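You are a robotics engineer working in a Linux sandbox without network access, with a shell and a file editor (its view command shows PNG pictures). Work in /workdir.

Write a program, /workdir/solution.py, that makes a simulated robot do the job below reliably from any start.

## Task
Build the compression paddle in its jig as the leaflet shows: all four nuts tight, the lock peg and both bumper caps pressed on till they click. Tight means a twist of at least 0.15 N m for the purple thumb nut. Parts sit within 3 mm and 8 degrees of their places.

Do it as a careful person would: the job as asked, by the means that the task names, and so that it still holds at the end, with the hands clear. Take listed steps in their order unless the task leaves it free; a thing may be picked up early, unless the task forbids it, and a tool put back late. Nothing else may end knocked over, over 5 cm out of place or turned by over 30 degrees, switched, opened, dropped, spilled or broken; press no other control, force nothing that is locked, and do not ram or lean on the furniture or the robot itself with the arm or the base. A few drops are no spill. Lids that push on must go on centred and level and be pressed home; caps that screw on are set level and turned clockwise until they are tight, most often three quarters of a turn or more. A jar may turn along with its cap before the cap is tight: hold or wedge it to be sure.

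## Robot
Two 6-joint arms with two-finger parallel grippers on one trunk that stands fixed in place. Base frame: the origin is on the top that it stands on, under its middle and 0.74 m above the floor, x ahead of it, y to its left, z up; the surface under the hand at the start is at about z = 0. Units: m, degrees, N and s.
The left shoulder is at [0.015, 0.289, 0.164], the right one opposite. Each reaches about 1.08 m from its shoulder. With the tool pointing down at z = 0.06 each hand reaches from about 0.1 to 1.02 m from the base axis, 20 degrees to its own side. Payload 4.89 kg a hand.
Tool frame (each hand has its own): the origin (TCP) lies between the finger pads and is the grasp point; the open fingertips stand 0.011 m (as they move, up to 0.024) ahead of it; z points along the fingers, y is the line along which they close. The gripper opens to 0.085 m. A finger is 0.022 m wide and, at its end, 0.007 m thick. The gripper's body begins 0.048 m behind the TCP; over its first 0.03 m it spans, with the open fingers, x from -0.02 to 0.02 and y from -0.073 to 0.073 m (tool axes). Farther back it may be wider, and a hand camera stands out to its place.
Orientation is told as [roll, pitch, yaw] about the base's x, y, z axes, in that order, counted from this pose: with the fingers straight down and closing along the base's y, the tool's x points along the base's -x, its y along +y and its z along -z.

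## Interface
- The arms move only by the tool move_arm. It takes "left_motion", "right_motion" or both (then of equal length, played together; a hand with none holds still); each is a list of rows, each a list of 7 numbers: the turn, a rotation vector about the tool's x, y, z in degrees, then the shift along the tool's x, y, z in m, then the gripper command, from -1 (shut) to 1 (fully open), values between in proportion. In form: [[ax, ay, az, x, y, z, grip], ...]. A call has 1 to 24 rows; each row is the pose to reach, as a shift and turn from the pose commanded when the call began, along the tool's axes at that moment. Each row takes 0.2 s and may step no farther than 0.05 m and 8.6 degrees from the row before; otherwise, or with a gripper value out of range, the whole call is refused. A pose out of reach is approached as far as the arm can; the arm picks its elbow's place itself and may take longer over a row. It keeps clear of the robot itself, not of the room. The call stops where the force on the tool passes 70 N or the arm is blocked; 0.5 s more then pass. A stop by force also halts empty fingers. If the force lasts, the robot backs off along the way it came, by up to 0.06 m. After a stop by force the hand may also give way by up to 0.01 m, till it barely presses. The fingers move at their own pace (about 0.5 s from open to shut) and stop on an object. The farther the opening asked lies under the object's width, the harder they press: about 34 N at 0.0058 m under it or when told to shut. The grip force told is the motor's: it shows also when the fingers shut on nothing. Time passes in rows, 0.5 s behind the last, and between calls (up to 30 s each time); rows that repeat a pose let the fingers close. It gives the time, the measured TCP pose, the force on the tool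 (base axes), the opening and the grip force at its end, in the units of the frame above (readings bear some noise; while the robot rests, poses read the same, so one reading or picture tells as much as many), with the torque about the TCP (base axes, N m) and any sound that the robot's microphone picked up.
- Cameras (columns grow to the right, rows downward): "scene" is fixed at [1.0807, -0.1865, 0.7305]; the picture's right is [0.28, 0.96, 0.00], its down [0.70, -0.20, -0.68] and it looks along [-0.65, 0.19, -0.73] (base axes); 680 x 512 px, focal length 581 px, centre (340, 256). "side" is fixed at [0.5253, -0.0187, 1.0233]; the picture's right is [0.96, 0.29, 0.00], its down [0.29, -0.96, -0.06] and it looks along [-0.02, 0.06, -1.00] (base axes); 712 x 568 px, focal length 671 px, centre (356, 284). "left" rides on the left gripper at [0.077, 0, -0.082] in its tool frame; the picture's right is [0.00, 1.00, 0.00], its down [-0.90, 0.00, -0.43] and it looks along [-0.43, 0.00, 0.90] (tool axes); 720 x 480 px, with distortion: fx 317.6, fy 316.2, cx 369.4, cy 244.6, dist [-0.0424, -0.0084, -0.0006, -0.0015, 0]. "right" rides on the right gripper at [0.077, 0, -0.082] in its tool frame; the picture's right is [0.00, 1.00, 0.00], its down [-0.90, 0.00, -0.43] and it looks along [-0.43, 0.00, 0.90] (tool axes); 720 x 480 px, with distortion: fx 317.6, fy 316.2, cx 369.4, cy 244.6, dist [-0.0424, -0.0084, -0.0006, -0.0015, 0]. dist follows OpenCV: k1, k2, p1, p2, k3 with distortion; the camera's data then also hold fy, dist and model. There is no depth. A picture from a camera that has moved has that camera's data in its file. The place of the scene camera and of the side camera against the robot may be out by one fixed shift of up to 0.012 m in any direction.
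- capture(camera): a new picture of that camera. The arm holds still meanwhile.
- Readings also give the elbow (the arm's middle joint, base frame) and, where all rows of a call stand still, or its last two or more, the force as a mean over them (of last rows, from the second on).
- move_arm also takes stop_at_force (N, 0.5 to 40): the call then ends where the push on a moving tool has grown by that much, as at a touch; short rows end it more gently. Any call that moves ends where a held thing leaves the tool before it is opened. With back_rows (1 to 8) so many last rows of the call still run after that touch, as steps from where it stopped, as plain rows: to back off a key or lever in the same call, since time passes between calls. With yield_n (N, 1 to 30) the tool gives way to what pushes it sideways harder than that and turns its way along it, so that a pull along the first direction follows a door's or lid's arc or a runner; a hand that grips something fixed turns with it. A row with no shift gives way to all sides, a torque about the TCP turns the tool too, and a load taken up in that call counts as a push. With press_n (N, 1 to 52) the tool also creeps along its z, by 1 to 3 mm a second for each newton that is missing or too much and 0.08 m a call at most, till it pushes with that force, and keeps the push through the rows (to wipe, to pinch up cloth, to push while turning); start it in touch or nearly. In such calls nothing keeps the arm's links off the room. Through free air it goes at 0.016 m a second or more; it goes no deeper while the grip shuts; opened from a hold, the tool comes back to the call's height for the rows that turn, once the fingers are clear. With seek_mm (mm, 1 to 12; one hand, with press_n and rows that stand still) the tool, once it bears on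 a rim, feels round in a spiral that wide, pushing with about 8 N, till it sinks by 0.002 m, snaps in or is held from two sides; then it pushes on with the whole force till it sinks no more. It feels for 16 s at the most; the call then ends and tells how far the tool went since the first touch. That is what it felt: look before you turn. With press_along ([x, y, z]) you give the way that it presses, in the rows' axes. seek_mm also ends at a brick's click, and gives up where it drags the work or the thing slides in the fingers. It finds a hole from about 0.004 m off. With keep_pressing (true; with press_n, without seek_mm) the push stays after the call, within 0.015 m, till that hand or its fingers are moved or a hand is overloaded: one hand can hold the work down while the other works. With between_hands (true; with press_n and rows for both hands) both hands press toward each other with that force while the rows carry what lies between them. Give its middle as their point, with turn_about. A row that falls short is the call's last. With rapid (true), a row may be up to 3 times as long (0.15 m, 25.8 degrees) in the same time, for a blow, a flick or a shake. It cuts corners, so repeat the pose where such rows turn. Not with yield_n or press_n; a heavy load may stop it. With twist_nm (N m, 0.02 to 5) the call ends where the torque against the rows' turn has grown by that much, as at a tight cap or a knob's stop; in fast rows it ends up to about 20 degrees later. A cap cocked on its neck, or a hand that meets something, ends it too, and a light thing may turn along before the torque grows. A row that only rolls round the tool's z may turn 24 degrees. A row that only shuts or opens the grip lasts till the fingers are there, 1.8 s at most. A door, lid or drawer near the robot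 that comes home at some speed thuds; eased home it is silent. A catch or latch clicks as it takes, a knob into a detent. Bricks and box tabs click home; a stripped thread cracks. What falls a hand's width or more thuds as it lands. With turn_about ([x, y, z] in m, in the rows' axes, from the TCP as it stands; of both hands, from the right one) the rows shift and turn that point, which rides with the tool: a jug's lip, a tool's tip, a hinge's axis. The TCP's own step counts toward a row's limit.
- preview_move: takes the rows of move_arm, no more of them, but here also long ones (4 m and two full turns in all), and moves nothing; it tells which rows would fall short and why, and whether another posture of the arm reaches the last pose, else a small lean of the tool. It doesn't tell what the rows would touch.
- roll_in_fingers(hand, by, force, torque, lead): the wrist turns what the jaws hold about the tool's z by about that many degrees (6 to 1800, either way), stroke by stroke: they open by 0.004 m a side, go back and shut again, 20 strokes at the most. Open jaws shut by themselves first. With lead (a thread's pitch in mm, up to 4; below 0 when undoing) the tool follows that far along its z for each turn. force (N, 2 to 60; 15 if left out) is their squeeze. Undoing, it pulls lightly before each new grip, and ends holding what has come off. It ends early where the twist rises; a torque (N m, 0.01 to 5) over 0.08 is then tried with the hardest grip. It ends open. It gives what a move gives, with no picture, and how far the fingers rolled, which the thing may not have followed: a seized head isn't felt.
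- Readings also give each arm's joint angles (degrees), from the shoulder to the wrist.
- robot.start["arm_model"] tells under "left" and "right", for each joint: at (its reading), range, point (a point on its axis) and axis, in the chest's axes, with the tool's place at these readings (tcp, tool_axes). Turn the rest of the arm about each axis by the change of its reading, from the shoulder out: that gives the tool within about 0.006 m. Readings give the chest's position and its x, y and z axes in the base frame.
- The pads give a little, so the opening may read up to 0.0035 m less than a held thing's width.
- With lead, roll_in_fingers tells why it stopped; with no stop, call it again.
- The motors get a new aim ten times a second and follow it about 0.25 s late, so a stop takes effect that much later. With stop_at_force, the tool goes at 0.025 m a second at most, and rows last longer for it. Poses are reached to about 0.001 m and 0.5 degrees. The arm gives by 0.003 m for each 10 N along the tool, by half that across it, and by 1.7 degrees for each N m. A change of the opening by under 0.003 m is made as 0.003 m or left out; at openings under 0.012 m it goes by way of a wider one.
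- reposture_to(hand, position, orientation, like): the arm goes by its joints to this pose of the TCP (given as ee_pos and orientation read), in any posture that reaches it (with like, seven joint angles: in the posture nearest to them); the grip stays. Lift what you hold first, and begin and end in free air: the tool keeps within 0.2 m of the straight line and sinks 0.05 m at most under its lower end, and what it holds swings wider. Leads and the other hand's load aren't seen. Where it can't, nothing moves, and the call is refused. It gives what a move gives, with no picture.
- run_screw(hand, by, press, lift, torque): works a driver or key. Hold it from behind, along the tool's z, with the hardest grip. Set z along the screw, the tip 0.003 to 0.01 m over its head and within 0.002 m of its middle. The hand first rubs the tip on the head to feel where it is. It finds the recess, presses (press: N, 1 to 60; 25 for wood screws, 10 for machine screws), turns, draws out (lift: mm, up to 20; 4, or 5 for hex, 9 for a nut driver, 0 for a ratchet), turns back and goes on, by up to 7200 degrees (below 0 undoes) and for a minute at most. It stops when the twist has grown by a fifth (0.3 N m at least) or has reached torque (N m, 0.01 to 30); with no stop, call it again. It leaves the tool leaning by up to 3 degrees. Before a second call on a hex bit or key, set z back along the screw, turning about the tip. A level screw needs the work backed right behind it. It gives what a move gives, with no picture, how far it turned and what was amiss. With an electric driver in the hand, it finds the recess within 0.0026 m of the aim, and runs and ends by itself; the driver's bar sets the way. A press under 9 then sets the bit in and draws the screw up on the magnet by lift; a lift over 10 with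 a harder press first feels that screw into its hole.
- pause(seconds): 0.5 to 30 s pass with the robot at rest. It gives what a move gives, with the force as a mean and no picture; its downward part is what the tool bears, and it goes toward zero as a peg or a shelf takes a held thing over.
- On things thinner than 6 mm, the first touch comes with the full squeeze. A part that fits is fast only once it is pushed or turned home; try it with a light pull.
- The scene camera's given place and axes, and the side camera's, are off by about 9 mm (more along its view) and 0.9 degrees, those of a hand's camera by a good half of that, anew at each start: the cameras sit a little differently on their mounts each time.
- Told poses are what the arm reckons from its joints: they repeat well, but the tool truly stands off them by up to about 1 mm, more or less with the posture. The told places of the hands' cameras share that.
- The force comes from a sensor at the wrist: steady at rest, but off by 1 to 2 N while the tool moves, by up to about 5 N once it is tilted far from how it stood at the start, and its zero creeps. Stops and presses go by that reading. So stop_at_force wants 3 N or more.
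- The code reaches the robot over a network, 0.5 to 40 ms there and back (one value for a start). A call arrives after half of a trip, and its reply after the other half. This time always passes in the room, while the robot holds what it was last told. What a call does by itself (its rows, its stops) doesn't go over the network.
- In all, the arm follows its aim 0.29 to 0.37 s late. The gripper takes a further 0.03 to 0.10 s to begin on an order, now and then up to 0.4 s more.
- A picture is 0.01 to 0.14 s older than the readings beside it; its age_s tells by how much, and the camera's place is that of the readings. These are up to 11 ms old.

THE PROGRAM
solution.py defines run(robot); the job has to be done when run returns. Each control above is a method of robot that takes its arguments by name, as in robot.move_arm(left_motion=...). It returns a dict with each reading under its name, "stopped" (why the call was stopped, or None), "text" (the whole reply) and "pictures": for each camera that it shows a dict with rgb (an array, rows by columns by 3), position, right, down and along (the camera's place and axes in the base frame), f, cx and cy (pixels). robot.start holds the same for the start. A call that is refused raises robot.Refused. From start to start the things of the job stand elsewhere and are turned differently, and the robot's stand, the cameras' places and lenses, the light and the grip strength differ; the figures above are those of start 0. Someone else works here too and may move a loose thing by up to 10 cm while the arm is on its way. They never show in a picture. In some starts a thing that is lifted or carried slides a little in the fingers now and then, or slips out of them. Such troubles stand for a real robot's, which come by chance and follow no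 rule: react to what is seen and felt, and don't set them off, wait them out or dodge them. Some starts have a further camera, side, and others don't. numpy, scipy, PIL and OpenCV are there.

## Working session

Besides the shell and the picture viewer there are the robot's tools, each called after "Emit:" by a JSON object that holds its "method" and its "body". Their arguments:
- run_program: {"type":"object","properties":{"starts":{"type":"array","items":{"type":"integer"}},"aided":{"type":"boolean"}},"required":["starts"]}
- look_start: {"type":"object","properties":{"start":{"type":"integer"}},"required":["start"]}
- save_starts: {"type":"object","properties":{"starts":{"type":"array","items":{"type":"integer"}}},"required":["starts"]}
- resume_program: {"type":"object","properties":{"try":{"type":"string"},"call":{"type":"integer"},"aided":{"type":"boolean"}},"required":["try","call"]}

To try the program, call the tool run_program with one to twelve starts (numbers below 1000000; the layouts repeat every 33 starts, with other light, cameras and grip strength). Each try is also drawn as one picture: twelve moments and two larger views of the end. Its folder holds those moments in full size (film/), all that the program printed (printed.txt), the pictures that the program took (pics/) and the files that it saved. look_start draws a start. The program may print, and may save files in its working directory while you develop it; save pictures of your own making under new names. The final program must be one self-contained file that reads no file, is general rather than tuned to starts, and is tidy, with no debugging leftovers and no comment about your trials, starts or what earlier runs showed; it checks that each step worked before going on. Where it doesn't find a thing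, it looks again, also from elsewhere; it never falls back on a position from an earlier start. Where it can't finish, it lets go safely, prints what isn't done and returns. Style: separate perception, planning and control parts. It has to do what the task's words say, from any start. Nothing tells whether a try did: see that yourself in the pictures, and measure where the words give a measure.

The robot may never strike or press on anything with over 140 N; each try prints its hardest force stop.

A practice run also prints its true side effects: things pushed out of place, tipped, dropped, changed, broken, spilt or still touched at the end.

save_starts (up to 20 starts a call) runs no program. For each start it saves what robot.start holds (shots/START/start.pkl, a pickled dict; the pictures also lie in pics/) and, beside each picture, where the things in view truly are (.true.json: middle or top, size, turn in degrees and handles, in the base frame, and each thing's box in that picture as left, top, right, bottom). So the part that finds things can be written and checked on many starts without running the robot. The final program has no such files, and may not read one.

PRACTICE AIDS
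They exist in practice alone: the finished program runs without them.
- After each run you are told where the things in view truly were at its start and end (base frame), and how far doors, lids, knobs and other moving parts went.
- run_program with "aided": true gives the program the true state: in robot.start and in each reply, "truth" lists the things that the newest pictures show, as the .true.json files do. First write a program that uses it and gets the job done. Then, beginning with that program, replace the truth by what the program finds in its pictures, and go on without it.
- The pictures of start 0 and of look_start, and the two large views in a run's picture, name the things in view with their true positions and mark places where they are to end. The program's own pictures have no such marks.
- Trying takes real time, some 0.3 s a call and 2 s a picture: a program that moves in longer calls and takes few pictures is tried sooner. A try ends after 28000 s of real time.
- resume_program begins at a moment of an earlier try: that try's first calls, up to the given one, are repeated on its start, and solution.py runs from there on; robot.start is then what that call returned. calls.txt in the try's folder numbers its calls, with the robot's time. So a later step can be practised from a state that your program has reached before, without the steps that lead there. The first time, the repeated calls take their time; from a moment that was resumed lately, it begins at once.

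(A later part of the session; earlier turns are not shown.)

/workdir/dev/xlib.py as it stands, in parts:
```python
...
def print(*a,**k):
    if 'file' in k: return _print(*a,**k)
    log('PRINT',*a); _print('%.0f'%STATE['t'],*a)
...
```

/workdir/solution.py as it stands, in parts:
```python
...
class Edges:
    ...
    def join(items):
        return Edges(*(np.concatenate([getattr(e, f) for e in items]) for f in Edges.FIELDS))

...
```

Emit:
{"method": "run_program", "body": {"starts": [4033,4038,4044,4034,4042,4028,4030,4036,4049,4051,4054,4057]}}

```text
start 4033: the program ran to its end; ended at 1279 s after 350 calls; force stops 1, the hardest at 70 N; side effects: none; picture: runs/051_start4033/film.png
truly, at the start (base frame, m): black paddle jig middle [0.389, -0.021, 0.018], turned 135.0 degrees; grey carrier block middle [0.503, -0.26, 0.027], turned 135.0 degrees; clear spot cup middle [0.128, 0.131, 0.027], turned 156.0 degrees; silver side arm middle [0.544, -0.199, 0.014], turned -135.0 degrees; red coding pin middle [0.477, 0.073, 0.012], turned -72.0 degrees; silver side arm middle [0.585, -0.158, 0.014], turned -135.0 degrees; yellow coding pin middle [0.595, -0.088, 0.016], turned -6.0 degrees; purple thumb nut middle [0.273, 0.12, 0.011], turned 131.0 degrees; purple thumb nut middle [0.246, 0.279, 0.011], turned -12.0 degrees; purple thumb nut middle [0.324, 0.165, 0.011], turned 131.0 degrees; purple thumb nut middle [0.301, 0.24, 0.011], turned -70.0 degrees; teal bumper cap middle [0.709, -0.315, 0.007], turned -142.0 degrees; teal bumper cap middle [0.459, 0.147, 0.007], turned -66.0 degrees; steel lock peg middle [0.351, 0.249, 0.009], turned 122.0 degrees; paddle arm tray middle [0.573, -0.191, 0.006], turned 135.0 degrees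; paddle leaflet middle [0.22, -0.236, 0.133], turned 134.0 degrees
truly, at the end (base frame, m): black paddle jig middle [0.389, -0.022, 0.018], turned 135.0 degrees; grey carrier block middle [0.349, -0.063, 0.033], turned 135.0 degrees; clear spot cup middle [0.42, 0.007, 0.033], turned -45.0 degrees; silver side arm middle [0.438, -0.059, 0.048], turned 134.0 degrees; red coding pin middle [0.37, -0.084, 0.039], turned -162.0 degrees; silver side arm middle [0.352, 0.025, 0.048], turned 134.0 degrees; yellow coding pin middle [0.328, -0.041, 0.039], turned -37.0 degrees; purple thumb nut middle [0.392, -0.105, 0.057], turned 102.0 degrees; purple thumb nut middle [0.378, 0.049, 0.057], turned 94.0 degrees; purple thumb nut middle [0.307, -0.02, 0.057], turned 83.0 degrees; purple thumb nut middle [0.463, -0.036, 0.057], turned -25.0 degrees; teal bumper cap middle [0.401, 0.073, 0.057], turned -128.0 degrees; teal bumper cap middle [0.486, -0.011, 0.057], turned -97.0 degrees; steel lock peg middle [0.349, -0.063, 0.053], turned -5.0 degrees; paddle leaflet middle [0.22, -0.236, 0.133], turned 134.0 degrees; paddle cup tray middle [0.211, 0.153, 0.006], turned 131.0 degrees
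The paddle is built.

start 4038: the program ran to its end; ended at 1335 s after 363 calls; force stops 0; side effects: none; picture: runs/051_start4038/film.png
truly, at the start (base frame, m): black paddle jig middle [0.334, -0.079, 0.018], turned -145.0 degrees; grey carrier block middle [0.476, -0.287, 0.027], turned 133.0 degrees; clear spot cup middle [0.126, 0.064, 0.027], turned 135.0 degrees; silver side arm middle [0.518, -0.227, 0.014], turned -137.0 degrees; red coding pin middle [0.409, 0.101, 0.012], turned 17.0 degrees; silver side arm middle [0.56, -0.187, 0.014], turned -137.0 degrees; yellow coding pin middle [0.438, 0.034, 0.012], turned 141.0 degrees; purple thumb nut middle [0.249, 0.094, 0.011], turned 135.0 degrees; purple thumb nut middle [0.139, 0.212, 0.011], turned 178.0 degrees; purple thumb nut middle [0.297, 0.142, 0.011], turned 135.0 degrees; purple thumb nut middle [0.245, 0.237, 0.011], turned 90.0 degrees; teal bumper cap middle [0.673, -0.315, 0.007], turned -21.0 degrees; teal bumper cap middle [0.566, -0.148, 0.011], turned 129.0 degrees; steel lock peg middle [0.152, 0.127, 0.013], turned -117.0 degrees; paddle leaflet middle [0.18, -0.242, 0.133], turned 136.0 degrees; paddle arm tray middle [0.548, -0.22, 0.006], turned 133.0 degrees
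truly, at the end (base frame, m): black paddle jig middle [0.334, -0.079, 0.018], turned -144.0 degrees; grey carrier block middle [0.368, -0.124, 0.033], turned -144.0 degrees; clear spot cup middle [0.309, -0.044, 0.033], turned -144.0 degrees; silver side arm middle [0.378, -0.037, 0.048], turned -144.0 degrees; red coding pin middle [0.392, -0.107, 0.039], turned -36.0 degrees; silver side arm middle [0.281, -0.107, 0.048], turned -144.0 degrees; yellow coding pin middle [0.343, -0.141, 0.039], turned 117.0 degrees; purple thumb nut middle [0.416, -0.089, 0.057], turned 172.0 degrees; purple thumb nut middle [0.26, -0.079, 0.057], turned 4.0 degrees; purple thumb nut middle [0.319, -0.16, 0.057], turned 63.0 degrees; purple thumb nut middle [0.358, -0.009, 0.057], turned 61.0 degrees; teal bumper cap middle [0.241, -0.052, 0.057], turned -22.0 degrees; teal bumper cap middle [0.338, 0.018, 0.057], turned 118.0 degrees; steel lock peg middle [0.368, -0.124, 0.053], turned 58.0 degrees; paddle leaflet middle [0.18, -0.242, 0.133], turned 136.0 degrees; paddle cup tray middle [0.184, 0.123, 0.006], turned 135.0 degrees
The paddle is built.

start 4044: the program ran to its end; ended at 1279 s after 374 calls; force stops 0; side effects: none; picture: runs/051_start4044/film.png
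truly, at the start (base frame, m): black paddle jig middle [0.418, -0.002, 0.018], turned -53.0 degrees; grey carrier block middle [0.506, -0.254, 0.027], turned 137.0 degrees; clear spot cup middle [0.182, 0.141, 0.027], turned -59.0 degrees; silver side arm middle [0.544, -0.191, 0.014], turned -133.0 degrees; red coding pin middle [0.664, -0.094, 0.016], turned 89.0 degrees; silver side arm middle [0.584, -0.149, 0.014], turned -133.0 degrees; yellow coding pin middle [0.516, 0.096, 0.012], turned 39.0 degrees; purple thumb nut middle [0.307, 0.137, 0.011], turned 137.0 degrees; purple thumb nut middle [0.291, 0.288, 0.011], turned 85.0 degrees; purple thumb nut middle [0.353, 0.187, 0.011], turned 137.0 degrees; purple thumb nut middle [0.229, 0.235, 0.011], turned 77.0 degrees; teal bumper cap middle [0.774, -0.225, 0.007], turned -97.0 degrees; teal bumper cap middle [0.632, -0.134, 0.011], turned 42.0 degrees; steel lock peg middle [0.201, 0.237, 0.013], turned -47.0 degrees; paddle arm tray middle [0.573, -0.183, 0.006], turned 137.0 degrees; paddle leaflet middle [0.208, -0.261, 0.133], turned 123.0 degrees
truly, at the end (base frame, m): black paddle jig middle [0.418, -0.002, 0.018], turned -53.0 degrees; grey carrier block middle [0.463, 0.033, 0.033], turned 127.0 degrees; clear spot cup middle [0.384, -0.028, 0.033], turned -53.0 degrees; silver side arm middle [0.448, -0.054, 0.048], turned -52.0 degrees; red coding pin middle [0.445, 0.057, 0.039], turned 6.0 degrees; silver side arm middle [0.375, 0.041, 0.048], turned -52.0 degrees; yellow coding pin middle [0.481, 0.01, 0.039], turned -29.0 degrees; purple thumb nut middle [0.426, 0.08, 0.057], turned 124.0 degrees; purple thumb nut middle [0.42, -0.076, 0.057], turned 145.0 degrees; purple thumb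 nut middle [0.499, -0.015, 0.057], turned 99.0 degrees; purple thumb nut middle [0.348, 0.02, 0.057], turned 113.0 degrees; teal bumper cap middle [0.395, -0.096, 0.057], turned -59.0 degrees; teal bumper cap middle [0.321, -0.001, 0.057], turned 4.0 degrees; steel lock peg middle [0.463, 0.033, 0.053], turned -91.0 degrees; paddle leaflet middle [0.208, -0.261, 0.133], turned 123.0 degrees; paddle arm tray middle [0.573, -0.183, 0.006], turned 137.0 degrees
The paddle is built.

start 4034: the program ran to its end; ended at 1278 s after 364 calls; force stops 0; side effects: none; picture: runs/051_start4034/film.png
truly, at the start (base frame, m): black paddle jig middle [0.354, 0.014, 0.018], turned 135.0 degrees; grey carrier block middle [0.476, -0.218, 0.027], turned 132.0 degrees; clear spot cup middle [0.138, 0.135, 0.027], turned 138.0 degrees; silver side arm middle [0.52, -0.159, 0.014], turned -138.0 degrees; red coding pin middle [0.498, 0.092, 0.012], turned -17.0 degrees; silver side arm middle [0.563, -0.12, 0.014], turned -138.0 degrees; yellow coding pin middle [0.595, -0.105, 0.016], turned -173.0 degrees; purple thumb nut middle [0.259, 0.169, 0.011], turned 138.0 degrees; purple thumb nut middle [0.218, 0.308, 0.011], turned -161.0 degrees; purple thumb nut middle [0.305, 0.219, 0.011], turned 138.0 degrees; purple thumb nut middle [0.243, 0.239, 0.011], turned 72.0 degrees; teal bumper cap middle [0.691, -0.223, 0.007], turned -67.0 degrees; teal bumper cap middle [0.653, -0.096, 0.011], turned -153.0 degrees; steel lock peg middle [0.286, 0.262, 0.013], turned -163.0 degrees; paddle arm tray middle [0.549, -0.153, 0.006], turned 132.0 degrees; paddle leaflet middle [0.205, -0.212, 0.133], turned 132.0 degrees
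truly, at the end (base frame, m): black paddle jig middle [0.354, 0.014, 0.018], turned 135.0 degrees; grey carrier block middle [0.313, -0.026, 0.033], turned 135.0 degrees; clear spot cup middle [0.384, 0.045, 0.033], turned -45.0 degrees; silver side arm middle [0.401, -0.022, 0.048], turned 135.0 degrees; red coding pin middle [0.334, -0.047, 0.039], turned -61.0 degrees; silver side arm middle [0.316, 0.062, 0.048], turned 134.0 degrees; yellow coding pin middle [0.292, -0.005, 0.039], turned -142.0 degrees; purple thumb nut middle [0.355, -0.068, 0.057], turned 111.0 degrees; purple thumb nut middle [0.341, 0.088, 0.057], turned -85.0 degrees; purple thumb nut middle [0.27, 0.017, 0.057], turned 78.0 degrees; purple thumb nut middle [0.426, 0.003, 0.057], turned 123.0 degrees; teal bumper cap middle [0.365, 0.11, 0.057], turned -114.0 degrees; teal bumper cap middle [0.45, 0.026, 0.057], turned -153.0 degrees; steel lock peg middle [0.313, -0.026, 0.053], turned 121.0 degrees; paddle leaflet middle [0.205, -0.212, 0.133], turned 132.0 degrees; paddle cup tray middle [0.193, 0.195, 0.006], turned 138.0 degrees
The paddle is built.

start 4042: the program ran to its end; ended at 1514 s after 456 calls; force stops 0; side effects: none; picture: runs/051_start4042/film.png
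truly, at the start (base frame, m): black paddle jig middle [0.354, 0.014, 0.018], turned 135.0 degrees; grey carrier block middle [0.492, -0.258, 0.027], turned 144.0 degrees; clear spot cup middle [0.144, 0.156, 0.027], turned -44.0 degrees; silver side arm middle [0.522, -0.191, 0.014], turned -126.0 degrees; red coding pin middle [0.565, -0.054, 0.016], turned -121.0 degrees; silver side arm middle [0.556, -0.144, 0.014], turned -126.0 degrees; yellow coding pin middle [0.492, 0.099, 0.012], turned 24.0 degrees; purple thumb nut middle [0.248, 0.169, 0.011], turned 135.0 degrees; purple thumb nut middle [0.24, 0.357, 0.007], turned -149.0 degrees; purple thumb nut middle [0.296, 0.217, 0.011], turned 135.0 degrees; purple thumb nut middle [0.175, 0.274, 0.011], turned -32.0 degrees; teal bumper cap middle [0.641, -0.208, 0.011], turned -34.0 degrees; teal bumper cap middle [0.518, 0.067, 0.007], turned -120.0 degrees; steel lock peg middle [0.227, 0.22, 0.013], turned 31.0 degrees; paddle arm tray middle [0.55, -0.179, 0.006], turned 144.0 degrees; paddle leaflet middle [0.19, -0.213, 0.133], turned 133.0 degrees
truly, at the end (base frame, m): black paddle jig middle [0.353, 0.014, 0.018], turned 135.0 degrees; grey carrier block middle [0.313, -0.027, 0.033], turned 135.0 degrees; clear spot cup middle [0.385, 0.043, 0.033], turned -45.0 degrees; silver side arm middle [0.316, 0.061, 0.048], turned 134.0 degrees; red coding pin middle [0.334, -0.048, 0.039], turned -167.0 degrees; silver side arm middle [0.402, -0.024, 0.048], turned 135.0 degrees; yellow coding pin middle [0.292, -0.005, 0.039], turned 54.0 degrees; purple thumb nut middle [0.356, -0.069, 0.057], turned 106.0 degrees; purple thumb nut middle [0.343, 0.086, 0.057], turned 143.0 degrees; purple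 thumb nut middle [0.427, 0.001, 0.057], turned 161.0 degrees; purple thumb nut middle [0.271, 0.015, 0.057], turned -26.0 degrees; teal bumper cap middle [0.365, 0.109, 0.057], turned 9.0 degrees; teal bumper cap middle [0.45, 0.024, 0.057], turned -120.0 degrees; steel lock peg middle [0.313, -0.027, 0.053], turned 158.0 degrees; paddle leaflet middle [0.19, -0.213, 0.133], turned 133.0 degrees; paddle cup tray middle [0.184, 0.198, 0.006], turned 135.0 degrees
cup: the part does not go in
cup: the part does not go in
cup: the part left the fingers
lock peg: the part left the fingers
The paddle is built.

start 4028: the program ran to its end; ended at 1317 s after 391 calls; force stops 0; side effects: none; picture: runs/051_start4028/film.png
truly, at the start (base frame, m): black paddle jig middle [0.354, -0.056, 0.018], turned 135.0 degrees; grey carrier block middle [0.466, -0.289, 0.027], turned 131.0 degrees; clear spot cup middle [0.121, 0.067, 0.027], turned 133.0 degrees; silver side arm middle [0.51, -0.23, 0.014], turned -139.0 degrees; red coding pin middle [0.612, -0.174, 0.016], turned -103.0 degrees; silver side arm middle [0.554, -0.191, 0.014], turned -139.0 degrees; yellow coding pin middle [0.406, 0.127, 0.012], turned -153.0 degrees; purple thumb nut middle [0.244, 0.091, 0.011], turned 133.0 degrees; purple thumb nut middle [0.271, 0.26, 0.007], turned 90.0 degrees; purple thumb nut middle [0.294, 0.137, 0.011], turned 133.0 degrees; purple thumb nut middle [0.215, 0.24, 0.011], turned 179.0 degrees; teal bumper cap middle [0.694, -0.205, 0.011], turned -112.0 degrees; teal bumper cap middle [0.462, 0.034, 0.007], turned 111.0 degrees; steel lock peg middle [0.15, 0.153, 0.013], turned -76.0 degrees; paddle arm tray middle [0.54, -0.224, 0.006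], turned 131.0 degrees; paddle leaflet middle [0.176, -0.257, 0.133], turned 135.0 degrees
truly, at the end (base frame, m): black paddle jig middle [0.353, -0.057, 0.018], turned 135.0 degrees; grey carrier block middle [0.312, -0.097, 0.033], turned 135.0 degrees; clear spot cup middle [0.384, -0.026, 0.033], turned -45.0 degrees; silver side arm middle [0.401, -0.093, 0.048], turned 134.0 degrees; red coding pin middle [0.334, -0.118, 0.039], turned -177.0 degrees; silver side arm middle [0.316, -0.01, 0.048], turned 135.0 degrees; yellow coding pin middle [0.291, -0.076, 0.039], turned 117.0 degrees; purple thumb nut middle [0.355, -0.139, 0.057], turned -139.0 degrees; purple thumb nut middle [0.426, -0.068, 0.057], turned 129.0 degrees; purple thumb nut middle [0.27, -0.055, 0.057], turned 97.0 degrees; purple thumb nut middle [0.341, 0.016, 0.057], turned 164.0 degrees; teal bumper cap middle [0.365, 0.038, 0.057], turned -113.0 degrees; teal bumper cap middle [0.45, -0.045, 0.057], turned 156.0 degrees; steel lock peg middle [0.312, -0.097, 0.053], turned 30.0 degrees; paddle leaflet middle [0.176, -0.257, 0.133], turned 135.0 degrees; paddle cup tray middle [0.181, 0.122, 0.006], turned 133.0 degrees
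cup: the part does not go in
The paddle is built.

start 4030: the program ran to its end; ended at 1267 s after 345 calls; force stops 0; side effects: none; picture: runs/051_start4030/film.png
truly, at the start (base frame, m): black paddle jig middle [0.355, -0.083, 0.018], turned 49.0 degrees; grey carrier block middle [0.468, -0.295, 0.027], turned 135.0 degrees; clear spot cup middle [0.126, 0.069, 0.027], turned 135.0 degrees; silver side arm middle [0.508, -0.234, 0.014], turned -135.0 degrees; red coding pin middle [0.574, -0.045, 0.012], turned -168.0 degrees; silver side arm middle [0.549, -0.193, 0.014], turned -135.0 degrees; yellow coding pin middle [0.421, 0.095, 0.012], turned 27.0 degrees; purple thumb nut middle [0.248, 0.098, 0.011], turned 135.0 degrees; purple thumb nut middle [0.264, 0.178, 0.011], turned -39.0 degrees; purple thumb nut middle [0.296, 0.146, 0.011], turned 135.0 degrees; purple thumb nut middle [0.312, 0.219, 0.007], turned 45.0 degrees; teal bumper cap middle [0.622, -0.267, 0.011], turned 176.0 degrees; teal bumper cap middle [0.511, -0.025, 0.007], turned -137.0 degrees; steel lock peg middle [0.183, 0.139, 0.013], turned 161.0 degrees; paddle leaflet middle [0.163, -0.246, 0.133], turned 135.0 degrees; paddle arm tray middle [0.537, -0.226, 0.006], turned 135.0 degrees
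truly, at the end (base frame, m): black paddle jig middle [0.355, -0.083, 0.018], turned 49.0 degrees; grey carrier block middle [0.311, -0.045, 0.033], turned 49.0 degrees; clear spot cup middle [0.386, -0.112, 0.033], turned -131.0 degrees; silver side arm middle [0.32, -0.134, 0.048], turned 49.0 degrees; red coding pin middle [0.292, -0.068, 0.039], turned -164.0 degrees; silver side arm middle [0.399, -0.043, 0.048], turned 49.0 degrees; yellow coding pin middle [0.33, -0.023, 0.039], turned 77.0 degrees; purple thumb nut middle [0.272, -0.091, 0.057], turned 7.0 degrees; purple thumb nut middle [0.347, -0.158, 0.057], turned -129.0 degrees; purple thumb nut middle [0.351, 0.0, 0.057], turned 55.0 degrees; purple thumb nut middle [0.425, -0.067, 0.057], turned -58.0 degrees; teal bumper cap middle [0.45, -0.088, 0.057], turned 175.0 degrees; teal bumper cap middle [0.371, -0.178, 0.057], turned -102.0 degrees; steel lock peg middle [0.312, -0.046, 0.053], turned -12.0 degrees; paddle leaflet middle [0.163, -0.246, 0.133], turned 135.0 degrees; paddle arm tray middle [0.537, -0.226, 0.006], turned 135.0 degrees
The paddle is built.

start 4036: the program ran to its end; ended at 1263 s after 354 calls; force stops 0; side effects: none; picture: runs/051_start4036/film.png
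truly, at the start (base frame, m): black paddle jig middle [0.354, -0.056, 0.018], turned 135.0 degrees; grey carrier block middle [0.482, -0.301, 0.027], turned 136.0 degrees; clear spot cup middle [0.137, 0.085, 0.027], turned 127.0 degrees; silver side arm middle [0.522, -0.239, 0.014], turned -134.0 degrees; red coding pin middle [0.453, 0.084, 0.012], turned -33.0 degrees; silver side arm middle [0.562, -0.197, 0.014], turned -134.0 degrees; yellow coding pin middle [0.665, -0.16, 0.016], turned -60.0 degrees; purple thumb nut middle [0.262, 0.098, 0.011], turned 127.0 degrees; purple thumb nut middle [0.214, 0.121, 0.011], turned 77.0 degrees; purple thumb nut middle [0.316, 0.139, 0.011], turned 127.0 degrees; purple thumb nut middle [0.15, 0.188, 0.011], turned 76.0 degrees; teal bumper cap middle [0.746, -0.252, 0.007], turned 131.0 degrees; teal bumper cap middle [0.51, 0.027, 0.007], turned -123.0 degrees; steel lock peg middle [0.265, 0.224, 0.013], turned -33.0 degrees; paddle leaflet middle [0.181, -0.245, 0.133], turned 130.0 degrees; paddle arm tray middle [0.55, -0.231, 0.006], turned 136.0 degrees
truly, at the end (base frame, m): black paddle jig middle [0.353, -0.057, 0.018], turned 135.0 degrees; grey carrier block middle [0.314, -0.097, 0.033], turned 135.0 degrees; clear spot cup middle [0.384, -0.027, 0.033], turned 135.0 degrees; silver side arm middle [0.402, -0.093, 0.048], turned 135.0 degrees; red coding pin middle [0.334, -0.119, 0.039], turned -108.0 degrees; silver side arm middle [0.316, -0.01, 0.048], turned 135.0 degrees; yellow coding pin middle [0.292, -0.077, 0.039], turned -149.0 degrees; purple thumb nut middle [0.356, -0.14, 0.057], turned -143.0 degrees; purple thumb nut middle [0.426, -0.07, 0.057], turned 163.0 degrees; purple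 thumb nut middle [0.271, -0.055, 0.057], turned 76.0 degrees; purple thumb nut middle [0.342, 0.015, 0.057], turned 11.0 degrees; teal bumper cap middle [0.365, 0.038, 0.057], turned 88.0 degrees; teal bumper cap middle [0.45, -0.045, 0.057], turned -154.0 degrees; steel lock peg middle [0.314, -0.097, 0.053], turned 1.0 degrees; paddle leaflet middle [0.181, -0.245, 0.133], turned 130.0 degrees; paddle cup tray middle [0.202, 0.135, 0.006], turned 127.0 degrees
The paddle is built.

start 4049: the program ran to its end; ended at 1300 s after 379 calls; force stops 0; side effects: none; picture: runs/051_start4049/film.png
truly, at the start (base frame, m): black paddle jig middle [0.354, -0.056, 0.018], turned 135.0 degrees; grey carrier block middle [0.473, -0.321, 0.027], turned 139.0 degrees; clear spot cup middle [0.121, 0.071, 0.027], turned 130.0 degrees; silver side arm middle [0.509, -0.257, 0.014], turned -131.0 degrees; red coding pin middle [0.643, -0.105, 0.012], turned -29.0 degrees; silver side arm middle [0.547, -0.213, 0.014], turned -131.0 degrees; yellow coding pin middle [0.508, 0.022, 0.012], turned -131.0 degrees; purple thumb nut middle [0.245, 0.088, 0.011], turned 130.0 degrees; purple thumb nut middle [0.203, 0.26, 0.011], turned -102.0 degrees; purple thumb nut middle [0.297, 0.132, 0.011], turned 130.0 degrees; purple thumb nut middle [0.16, 0.203, 0.011], turned -56.0 degrees; teal bumper cap middle [0.742, -0.215, 0.007], turned -61.0 degrees; teal bumper cap middle [0.553, -0.04, 0.007], turned 130.0 degrees; steel lock peg middle [0.169, 0.115, 0.013], turned -51.0 degrees; paddle leaflet middle [0.159, -0.242, 0.133], turned 135.0 degrees; paddle arm tray middle [0.538, -0.247, 0.006], turned 139.0 degrees
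truly, at the end (base frame, m): black paddle jig middle [0.354, -0.057, 0.018], turned 135.0 degrees; grey carrier block middle [0.313, -0.096, 0.033], turned 135.0 degrees; clear spot cup middle [0.384, -0.026, 0.033], turned 135.0 degrees; silver side arm middle [0.317, -0.009, 0.048], turned 134.0 degrees; red coding pin middle [0.335, -0.118, 0.039], turned -89.0 degrees; silver side arm middle [0.402, -0.093, 0.048], turned 134.0 degrees; yellow coding pin middle [0.292, -0.074, 0.039], turned -85.0 degrees; purple thumb nut middle [0.356, -0.138, 0.057], turned 99.0 degrees; purple thumb nut middle [0.342, 0.016, 0.057], turned -81.0 degrees; purple thumb nut middle [0.271, -0.054, 0.057], turned 95.0 degrees; purple thumb nut middle [0.427, -0.069, 0.057], turned -68.0 degrees; teal bumper cap middle [0.365, 0.038, 0.057], turned -32.0 degrees; teal bumper cap middle [0.451, -0.046, 0.057], turned 68.0 degrees; steel lock peg middle [0.313, -0.096, 0.053], turned 4.0 degrees; paddle leaflet middle [0.159, -0.242, 0.133], turned 135.0 degrees; paddle cup tray middle [0.184, 0.123, 0.006], turned 130.0 degrees
The paddle is built.

start 4051: the program ran to its end; ended at 1243 s after 320 calls; force stops 0; side effects: none; picture: runs/051_start4051/film.png
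truly, at the start (base frame, m): black paddle jig middle [0.389, -0.021, 0.018], turned 135.0 degrees; grey carrier block middle [0.525, -0.304, 0.027], turned 140.0 degrees; clear spot cup middle [0.22, 0.126, 0.027], turned 132.0 degrees; silver side arm middle [0.56, -0.239, 0.014], turned -130.0 degrees; red coding pin middle [0.704, -0.106, 0.012], turned -15.0 degrees; silver side arm middle [0.598, -0.195, 0.014], turned -130.0 degrees; yellow coding pin middle [0.501, 0.063, 0.012], turned -150.0 degrees; purple thumb nut middle [0.3, 0.155, 0.011], turned 140.0 degrees; purple thumb nut middle [0.29, 0.281, 0.011], turned 122.0 degrees; purple thumb nut middle [0.344, 0.207, 0.011], turned 140.0 degrees; purple thumb nut middle [0.253, 0.304, 0.011], turned 135.0 degrees; teal bumper cap middle [0.684, -0.202, 0.011], turned 141.0 degrees; teal bumper cap middle [0.617, -0.162, 0.011], turned 53.0 degrees; steel lock peg middle [0.265, 0.232, 0.013], turned 57.0 degrees; paddle arm tray middle [0.589, -0.229, 0.006], turned 140.0 degrees; paddle leaflet middle [0.197, -0.214, 0.133], turned 134.0 degrees
truly, at the end (base frame, m): black paddle jig middle [0.389, -0.021, 0.018], turned 135.0 degrees; grey carrier block middle [0.349, -0.062, 0.033], turned 135.0 degrees; clear spot cup middle [0.419, 0.008, 0.033], turned 135.0 degrees; silver side arm middle [0.352, 0.026, 0.048], turned 135.0 degrees; red coding pin middle [0.37, -0.082, 0.039], turned -105.0 degrees; silver side arm middle [0.437, -0.058, 0.048], turned 136.0 degrees; yellow coding pin middle [0.327, -0.041, 0.039], turned 150.0 degrees; purple thumb nut middle [0.391, -0.104, 0.057], turned 110.0 degrees; purple thumb nut middle [0.462, -0.034, 0.057], turned 160.0 degrees; purple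 thumb nut middle [0.306, -0.02, 0.057], turned 94.0 degrees; purple thumb nut middle [0.377, 0.05, 0.057], turned -135.0 degrees; teal bumper cap middle [0.4, 0.074, 0.057], turned 127.0 degrees; teal bumper cap middle [0.484, -0.01, 0.057], turned 98.0 degrees; steel lock peg middle [0.349, -0.062, 0.053], turned 29.0 degrees; paddle leaflet middle [0.197, -0.214, 0.133], turned 134.0 degrees; paddle cup tray middle [0.234, 0.179, 0.006], turned 139.0 degrees
The paddle is built.

start 4054: the program ran to its end; ended at 1199 s after 333 calls; force stops 0; side effects: none; picture: runs/051_start4054/film.png
truly, at the start (base frame, m): black paddle jig middle [0.354, -0.056, 0.018], turned 135.0 degrees; grey carrier block middle [0.468, -0.295, 0.027], turned 135.0 degrees; clear spot cup middle [0.129, 0.072, 0.027], turned 136.0 degrees; silver side arm middle [0.508, -0.234, 0.014], turned -135.0 degrees; red coding pin middle [0.492, 0.006, 0.012], turned 114.0 degrees; silver side arm middle [0.549, -0.193, 0.014], turned -135.0 degrees; yellow coding pin middle [0.599, -0.104, 0.016], turned -89.0 degrees; purple thumb nut middle [0.25, 0.104, 0.011], turned 136.0 degrees; purple thumb nut middle [0.283, 0.196, 0.011], turned 151.0 degrees; purple thumb nut middle [0.297, 0.154, 0.011], turned 136.0 degrees; purple thumb nut middle [0.256, 0.235, 0.011], turned -8.0 degrees; teal bumper cap middle [0.712, -0.29, 0.007], turned 148.0 degrees; teal bumper cap middle [0.431, 0.111, 0.007], turned -32.0 degrees; steel lock peg middle [0.185, 0.198, 0.013], turned -110.0 degrees; paddle leaflet middle [0.164, -0.237, 0.133], turned 132.0 degrees; paddle arm tray middle [0.537, -0.226, 0.006], turned 135.0 degrees
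truly, at the end (base frame, m): black paddle jig middle [0.353, -0.056, 0.018], turned 135.0 degrees; grey carrier block middle [0.313, -0.096, 0.033], turned 135.0 degrees; clear spot cup middle [0.384, -0.026, 0.033], turned 134.0 degrees; silver side arm middle [0.402, -0.093, 0.048], turned 135.0 degrees; red coding pin middle [0.334, -0.118, 0.039], turned 40.0 degrees; silver side arm middle [0.317, -0.008, 0.048], turned 134.0 degrees; yellow coding pin middle [0.291, -0.075, 0.039], turned -134.0 degrees; purple thumb nut middle [0.355, -0.139, 0.057], turned 97.0 degrees; purple thumb nut middle [0.425, -0.069, 0.057], turned -164.0 degrees; purple thumb nut middle [0.27, -0.054, 0.057], turned -150.0 degrees; purple thumb nut middle [0.342, 0.017, 0.057], turned 57.0 degrees; teal bumper cap middle [0.366, 0.039, 0.057], turned -169.0 degrees; teal bumper cap middle [0.45, -0.046, 0.057], turned -78.0 degrees; steel lock peg middle [0.313, -0.096, 0.053], turned 25.0 degrees; paddle leaflet middle [0.164, -0.237, 0.133], turned 132.0 degrees; paddle cup tray middle [0.185, 0.132, 0.006], turned 136.0 degrees
The paddle is built.

start 4057: the program ran to its end; ended at 1280 s after 366 calls; force stops 0; side effects: none; picture: runs/051_start4057/film.png
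truly, at the start (base frame, m): black paddle jig middle [0.354, -0.056, 0.018], turned 135.0 degrees; grey carrier block middle [0.469, -0.31, 0.027], turned 139.0 degrees; clear spot cup middle [0.134, 0.085, 0.027], turned 127.0 degrees; silver side arm middle [0.505, -0.246, 0.014], turned -131.0 degrees; red coding pin middle [0.613, -0.147, 0.016], turned -2.0 degrees; silver side arm middle [0.542, -0.202, 0.014], turned -131.0 degrees; yellow coding pin middle [0.505, 0.022, 0.012], turned 101.0 degrees; purple thumb nut middle [0.259, 0.097, 0.011], turned 127.0 degrees; purple thumb nut middle [0.234, 0.228, 0.011], turned -13.0 degrees; purple thumb nut middle [0.313, 0.138, 0.011], turned 127.0 degrees; purple thumb nut middle [0.229, 0.129, 0.011], turned 97.0 degrees; teal bumper cap middle [0.728, -0.276, 0.007], turned -57.0 degrees; teal bumper cap middle [0.631, -0.106, 0.007], turned -110.0 degrees; steel lock peg middle [0.191, 0.202, 0.013], turned -24.0 degrees; paddle arm tray middle [0.533, -0.236, 0.006], turned 139.0 degrees; paddle leaflet middle [0.159, -0.237, 0.133], turned 135.0 degrees
truly, at the end (base frame, m): black paddle jig middle [0.353, -0.057, 0.018], turned 135.0 degrees; grey carrier block middle [0.313, -0.096, 0.033], turned 135.0 degrees; clear spot cup middle [0.384, -0.027, 0.033], turned 135.0 degrees; silver side arm middle [0.316, -0.008, 0.048], turned 134.0 degrees; red coding pin middle [0.334, -0.117, 0.039], turned 43.0 degrees; silver side arm middle [0.401, -0.093, 0.048], turned 134.0 degrees; yellow coding pin middle [0.291, -0.075, 0.039], turned 86.0 degrees; purple thumb nut middle [0.355, -0.139, 0.057], turned -144.0 degrees; purple thumb nut middle [0.342, 0.016, 0.057], turned 77.0 degrees; purple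 thumb nut middle [0.27, -0.054, 0.057], turned -142.0 degrees; purple thumb nut middle [0.426, -0.069, 0.057], turned 82.0 degrees; teal bumper cap middle [0.366, 0.039, 0.057], turned -103.0 degrees; teal bumper cap middle [0.45, -0.046, 0.057], turned -111.0 degrees; steel lock peg middle [0.313, -0.097, 0.054], turned 83.0 degrees; paddle leaflet middle [0.159, -0.237, 0.133], turned 135.0 degrees; paddle cup tray middle [0.199, 0.134, 0.006], turned 127.0 degrees
The paddle is built.
```

```bash
cd /workdir && cp solution.py dev/solution_run051.py
cat > /tmp/chk2.py <<'EOF'
import numpy as np
D={
4033:[(389,-22,135),(349,-63,33,135),(420,7,33,-45),[(438,-59,48,134),(352,25,48,134)],(370,-84,39),(328,-41,39),[(392,-105,57),(378,49,57),(307,-20,57),(463,-36,57)],[(401,73,57),(486,-11,57)],(349,-63,53)],
4038:[(334,-79,-144),(368,-124,33,-144),(309,-44,33,-144),[(378,-37,48,-144),(281,-107,48,-144)],(392,-107,39),(343,-141,39),[(416,-89,57),(260,-79,57),(319,-160,57),(358,-9,57)],[(241,-52,57),(338,18,57)],(368,-124,53)],
4044:[(418,-2,-53),(463,33,33,127),(384,-28,33,-53),[(448,-54,48,-52),(375,41,48,-52)],(445,57,39),(481,10,39),[(426,80,57),(420,-76,57),(499,-15,57),(348,20,57)],[(395,-96,57),(321,-1,57)],(463,33,53)],
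4034:[(354,14,135),(313,-26,33,135),(384,45,33,-45),[(401,-22,48,135),(316,62,48,134)],(334,-47,39),(292,-5,39),[(355,-68,57),(341,88,57),(270,17,57),(426,3,57)],[(365,110,57),(450,26,57)],(313,-26,53)],
4042:[(353,14,135),(313,-27,33,135),(385,43,33,-45),[(316,61,48,134),(402,-24,48,135)],(334,-48,39),(292,-5,39),[(356,-69,57),(343,86,57),(427,1,57),(271,15,57)],[(365,109,57),(450,24,57)],(313,-27,53)],
4028:[(353,-57,135),(312,-97,33,135),(384,-26,33,-45),[(401,-93,48,134),(316,-10,48,135)],(334,-118,39),(291,-76,39),[(355,-139,57),(426,-68,57),(270,-55,57),(341,16,57)],[(365,38,57),(450,-45,57)],(312,-97,53)],
4030:[(355,-83,49),(311,-45,33,49),(386,-112,33,-131),[(320,-134,48,49),(399,-43,48,49)],(292,-68,39),(330,-23,39),[(272,-91,57),(347,-158,57),(351,0,57),(425,-67,57)],[(450,-88,57),(371,-178,57)],(312,-46,53)],
4036:[(353,-57,135),(314,-97,33,135),(384,-27,33,135),[(402,-93,48,135),(316,-10,48,135)],(334,-119,39),(292,-77,39),[(356,-140,57),(426,-70,57),(271,-55,57),(342,15,57)],[(365,38,57),(450,-45,57)],(314,-97,53)],
4049:[(354,-57,135),(313,-96,33,135),(384,-26,33,135),[(317,-9,48,134),(402,-93,48,134)],(335,-118,39),(292,-74,39),[(356,-138,57),(342,16,57),(271,-54,57),(427,-69,57)],[(365,38,57),(451,-46,57)],(313,-96,53)],
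4051:[(389,-21,135),(349,-62,33,135),(419,8,33,135),[(352,26,48,135),(437,-58,48,136)],(370,-82,39),(327,-41,39),[(391,-104,57),(462,-34,57),(306,-20,57),(377,50,57)],[(400,74,57),(484,-10,57)],(349,-62,53)],
4054:[(353,-56,135),(313,-96,33,135),(384,-26,33,134),[(402,-93,48,135),(317,-8,48,134)],(334,-118,39),(291,-75,39),[(355,-139,57),(425,-69,57),(270,-54,57),(342,17,57)],[(366,39,57),(450,-46,57)],(313,-96,53)],
4057:[(353,-57,135),(313,-96,33,135),(384,-27,33,135),[(316,-8,48,134),(401,-93,48,134)],(334,-117,39),(291,-75,39),[(355,-139,57),(342,16,57),(270,-54,57),(426,-69,57)],[(366,39,57),(450,-46,57)],(313,-97,54)],
}
for s,(j,b,c,arms,r,y,nuts,caps,peg) in D.items():
    a=np.radians(j[2]); R=np.array([[np.cos(a),-np.sin(a)],[np.sin(a),np.cos(a)]]); loc=lambda p:(np.array(p[:2])-j[:2])@R
    e={}
    e['block']=np.linalg.norm(loc(b)-(0,57)); e['cup']=np.linalg.norm(loc(c)-(0,-43))
    e['arm']=max(np.linalg.norm(np.abs(loc(p)[0])-60+1j*(loc(p)[1]+7.75)) for p in arms)
    e['red']=np.linalg.norm(loc(r)-(-30,57)); e['yel']=np.linalg.norm(loc(y)-(30,57)); e['peg']=np.linalg.norm(loc(peg)-(0,57))
    e['nut']=max(min(np.linalg.norm(loc(p)-q) for p in nuts) for q in ((60,57),(-60,57),(60,-43),(-60,-43)))
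    e['cap']=max(min(np.linalg.norm(loc(p)-q) for p in caps) for q in ((60,-76),(-60,-76)))
    ang=max(abs((p[3]-j[2]+90)%180-90) for p in [b,c]+arms)
    print(s,' '.join('%s %.1f'%kv for kv in e.items()),'| max angle',ang, '| worst %.1f'%max(e.values()))
EOF
python3 /tmp/chk2.py; ls runs/051_start4033; grep -n -i -E "stop|70" runs/051_start4033/calls.txt | head -20; head -3 runs/051_start4033/calls.txt | cut -c1-300
```

```text
4033 block 0.8 cup 1.5 arm 1.1 red 0.5 yel 0.5 peg 0.8 nut 2.3 cap 1.4 | max angle 1 | worst 2.3
4038 block 1.2 cup 0.3 arm 1.0 red 0.5 yel 1.8 peg 1.2 nut 0.8 cap 0.8 | max angle 0 | worst 1.8
4044 block 0.9 cup 0.4 arm 0.7 red 0.9 yel 1.8 peg 0.9 nut 1.4 cap 1.6 | max angle 1 | worst 1.8
4034 block 0.8 cup 0.7 arm 1.3 red 1.0 yel 0.5 peg 0.8 nut 1.5 cap 0.7 | max angle 1 | worst 1.5
4042 block 0.8 cup 2.1 arm 1.5 red 0.5 yel 0.5 peg 0.8 nut 2.2 cap 1.6 | max angle 1 | worst 2.2
4028 block 0.8 cup 0.8 arm 1.0 red 0.5 yel 0.5 peg 0.8 nut 1.0 cap 1.4 | max angle 1 | worst 1.4
4030 block 1.2 cup 1.7 arm 1.6 red 0.4 yel 1.7 peg 0.4 nut 2.1 cap 2.0 | max angle 0 | worst 2.1
4036 block 1.3 cup 0.7 arm 1.4 red 0.5 yel 1.0 peg 1.3 nut 1.3 cap 1.4 | max angle 0 | worst 1.4
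4049 block 1.5 cup 0.7 arm 1.0 red 0.5 yel 2.1 peg 1.5 nut 1.7 cap 1.2 | max angle 1 | worst 2.1
4051 block 0.8 cup 1.5 arm 0.9 red 0.5 yel 1.0 peg 0.8 nut 1.8 cap 1.2 | max angle 1 | worst 1.8
4054 block 0.4 cup 0.7 arm 1.1 red 0.5 yel 0.5 peg 0.4 nut 1.3 cap 2.1 | max angle 1 | worst 2.1
4057 block 1.3 cup 0.7 arm 1.1 red 1.5 yel 1.2 peg 0.4 nut 1.0 cap 1.7 | max angle 1 | worst 1.7
calls.txt
film
film.png
pics
printed.txt
solution.py
70:70 149.4 s move_arm
170:170 799.3 s move_arm
270:270 1141.9 s move_arm
288:288 1170.0 s move_arm
289:289 1170.1 s capture
345:345 1270.9 s move_arm
1 4.0 s move_arm
2 8.3 s move_arm
3 8.4 s capture
```

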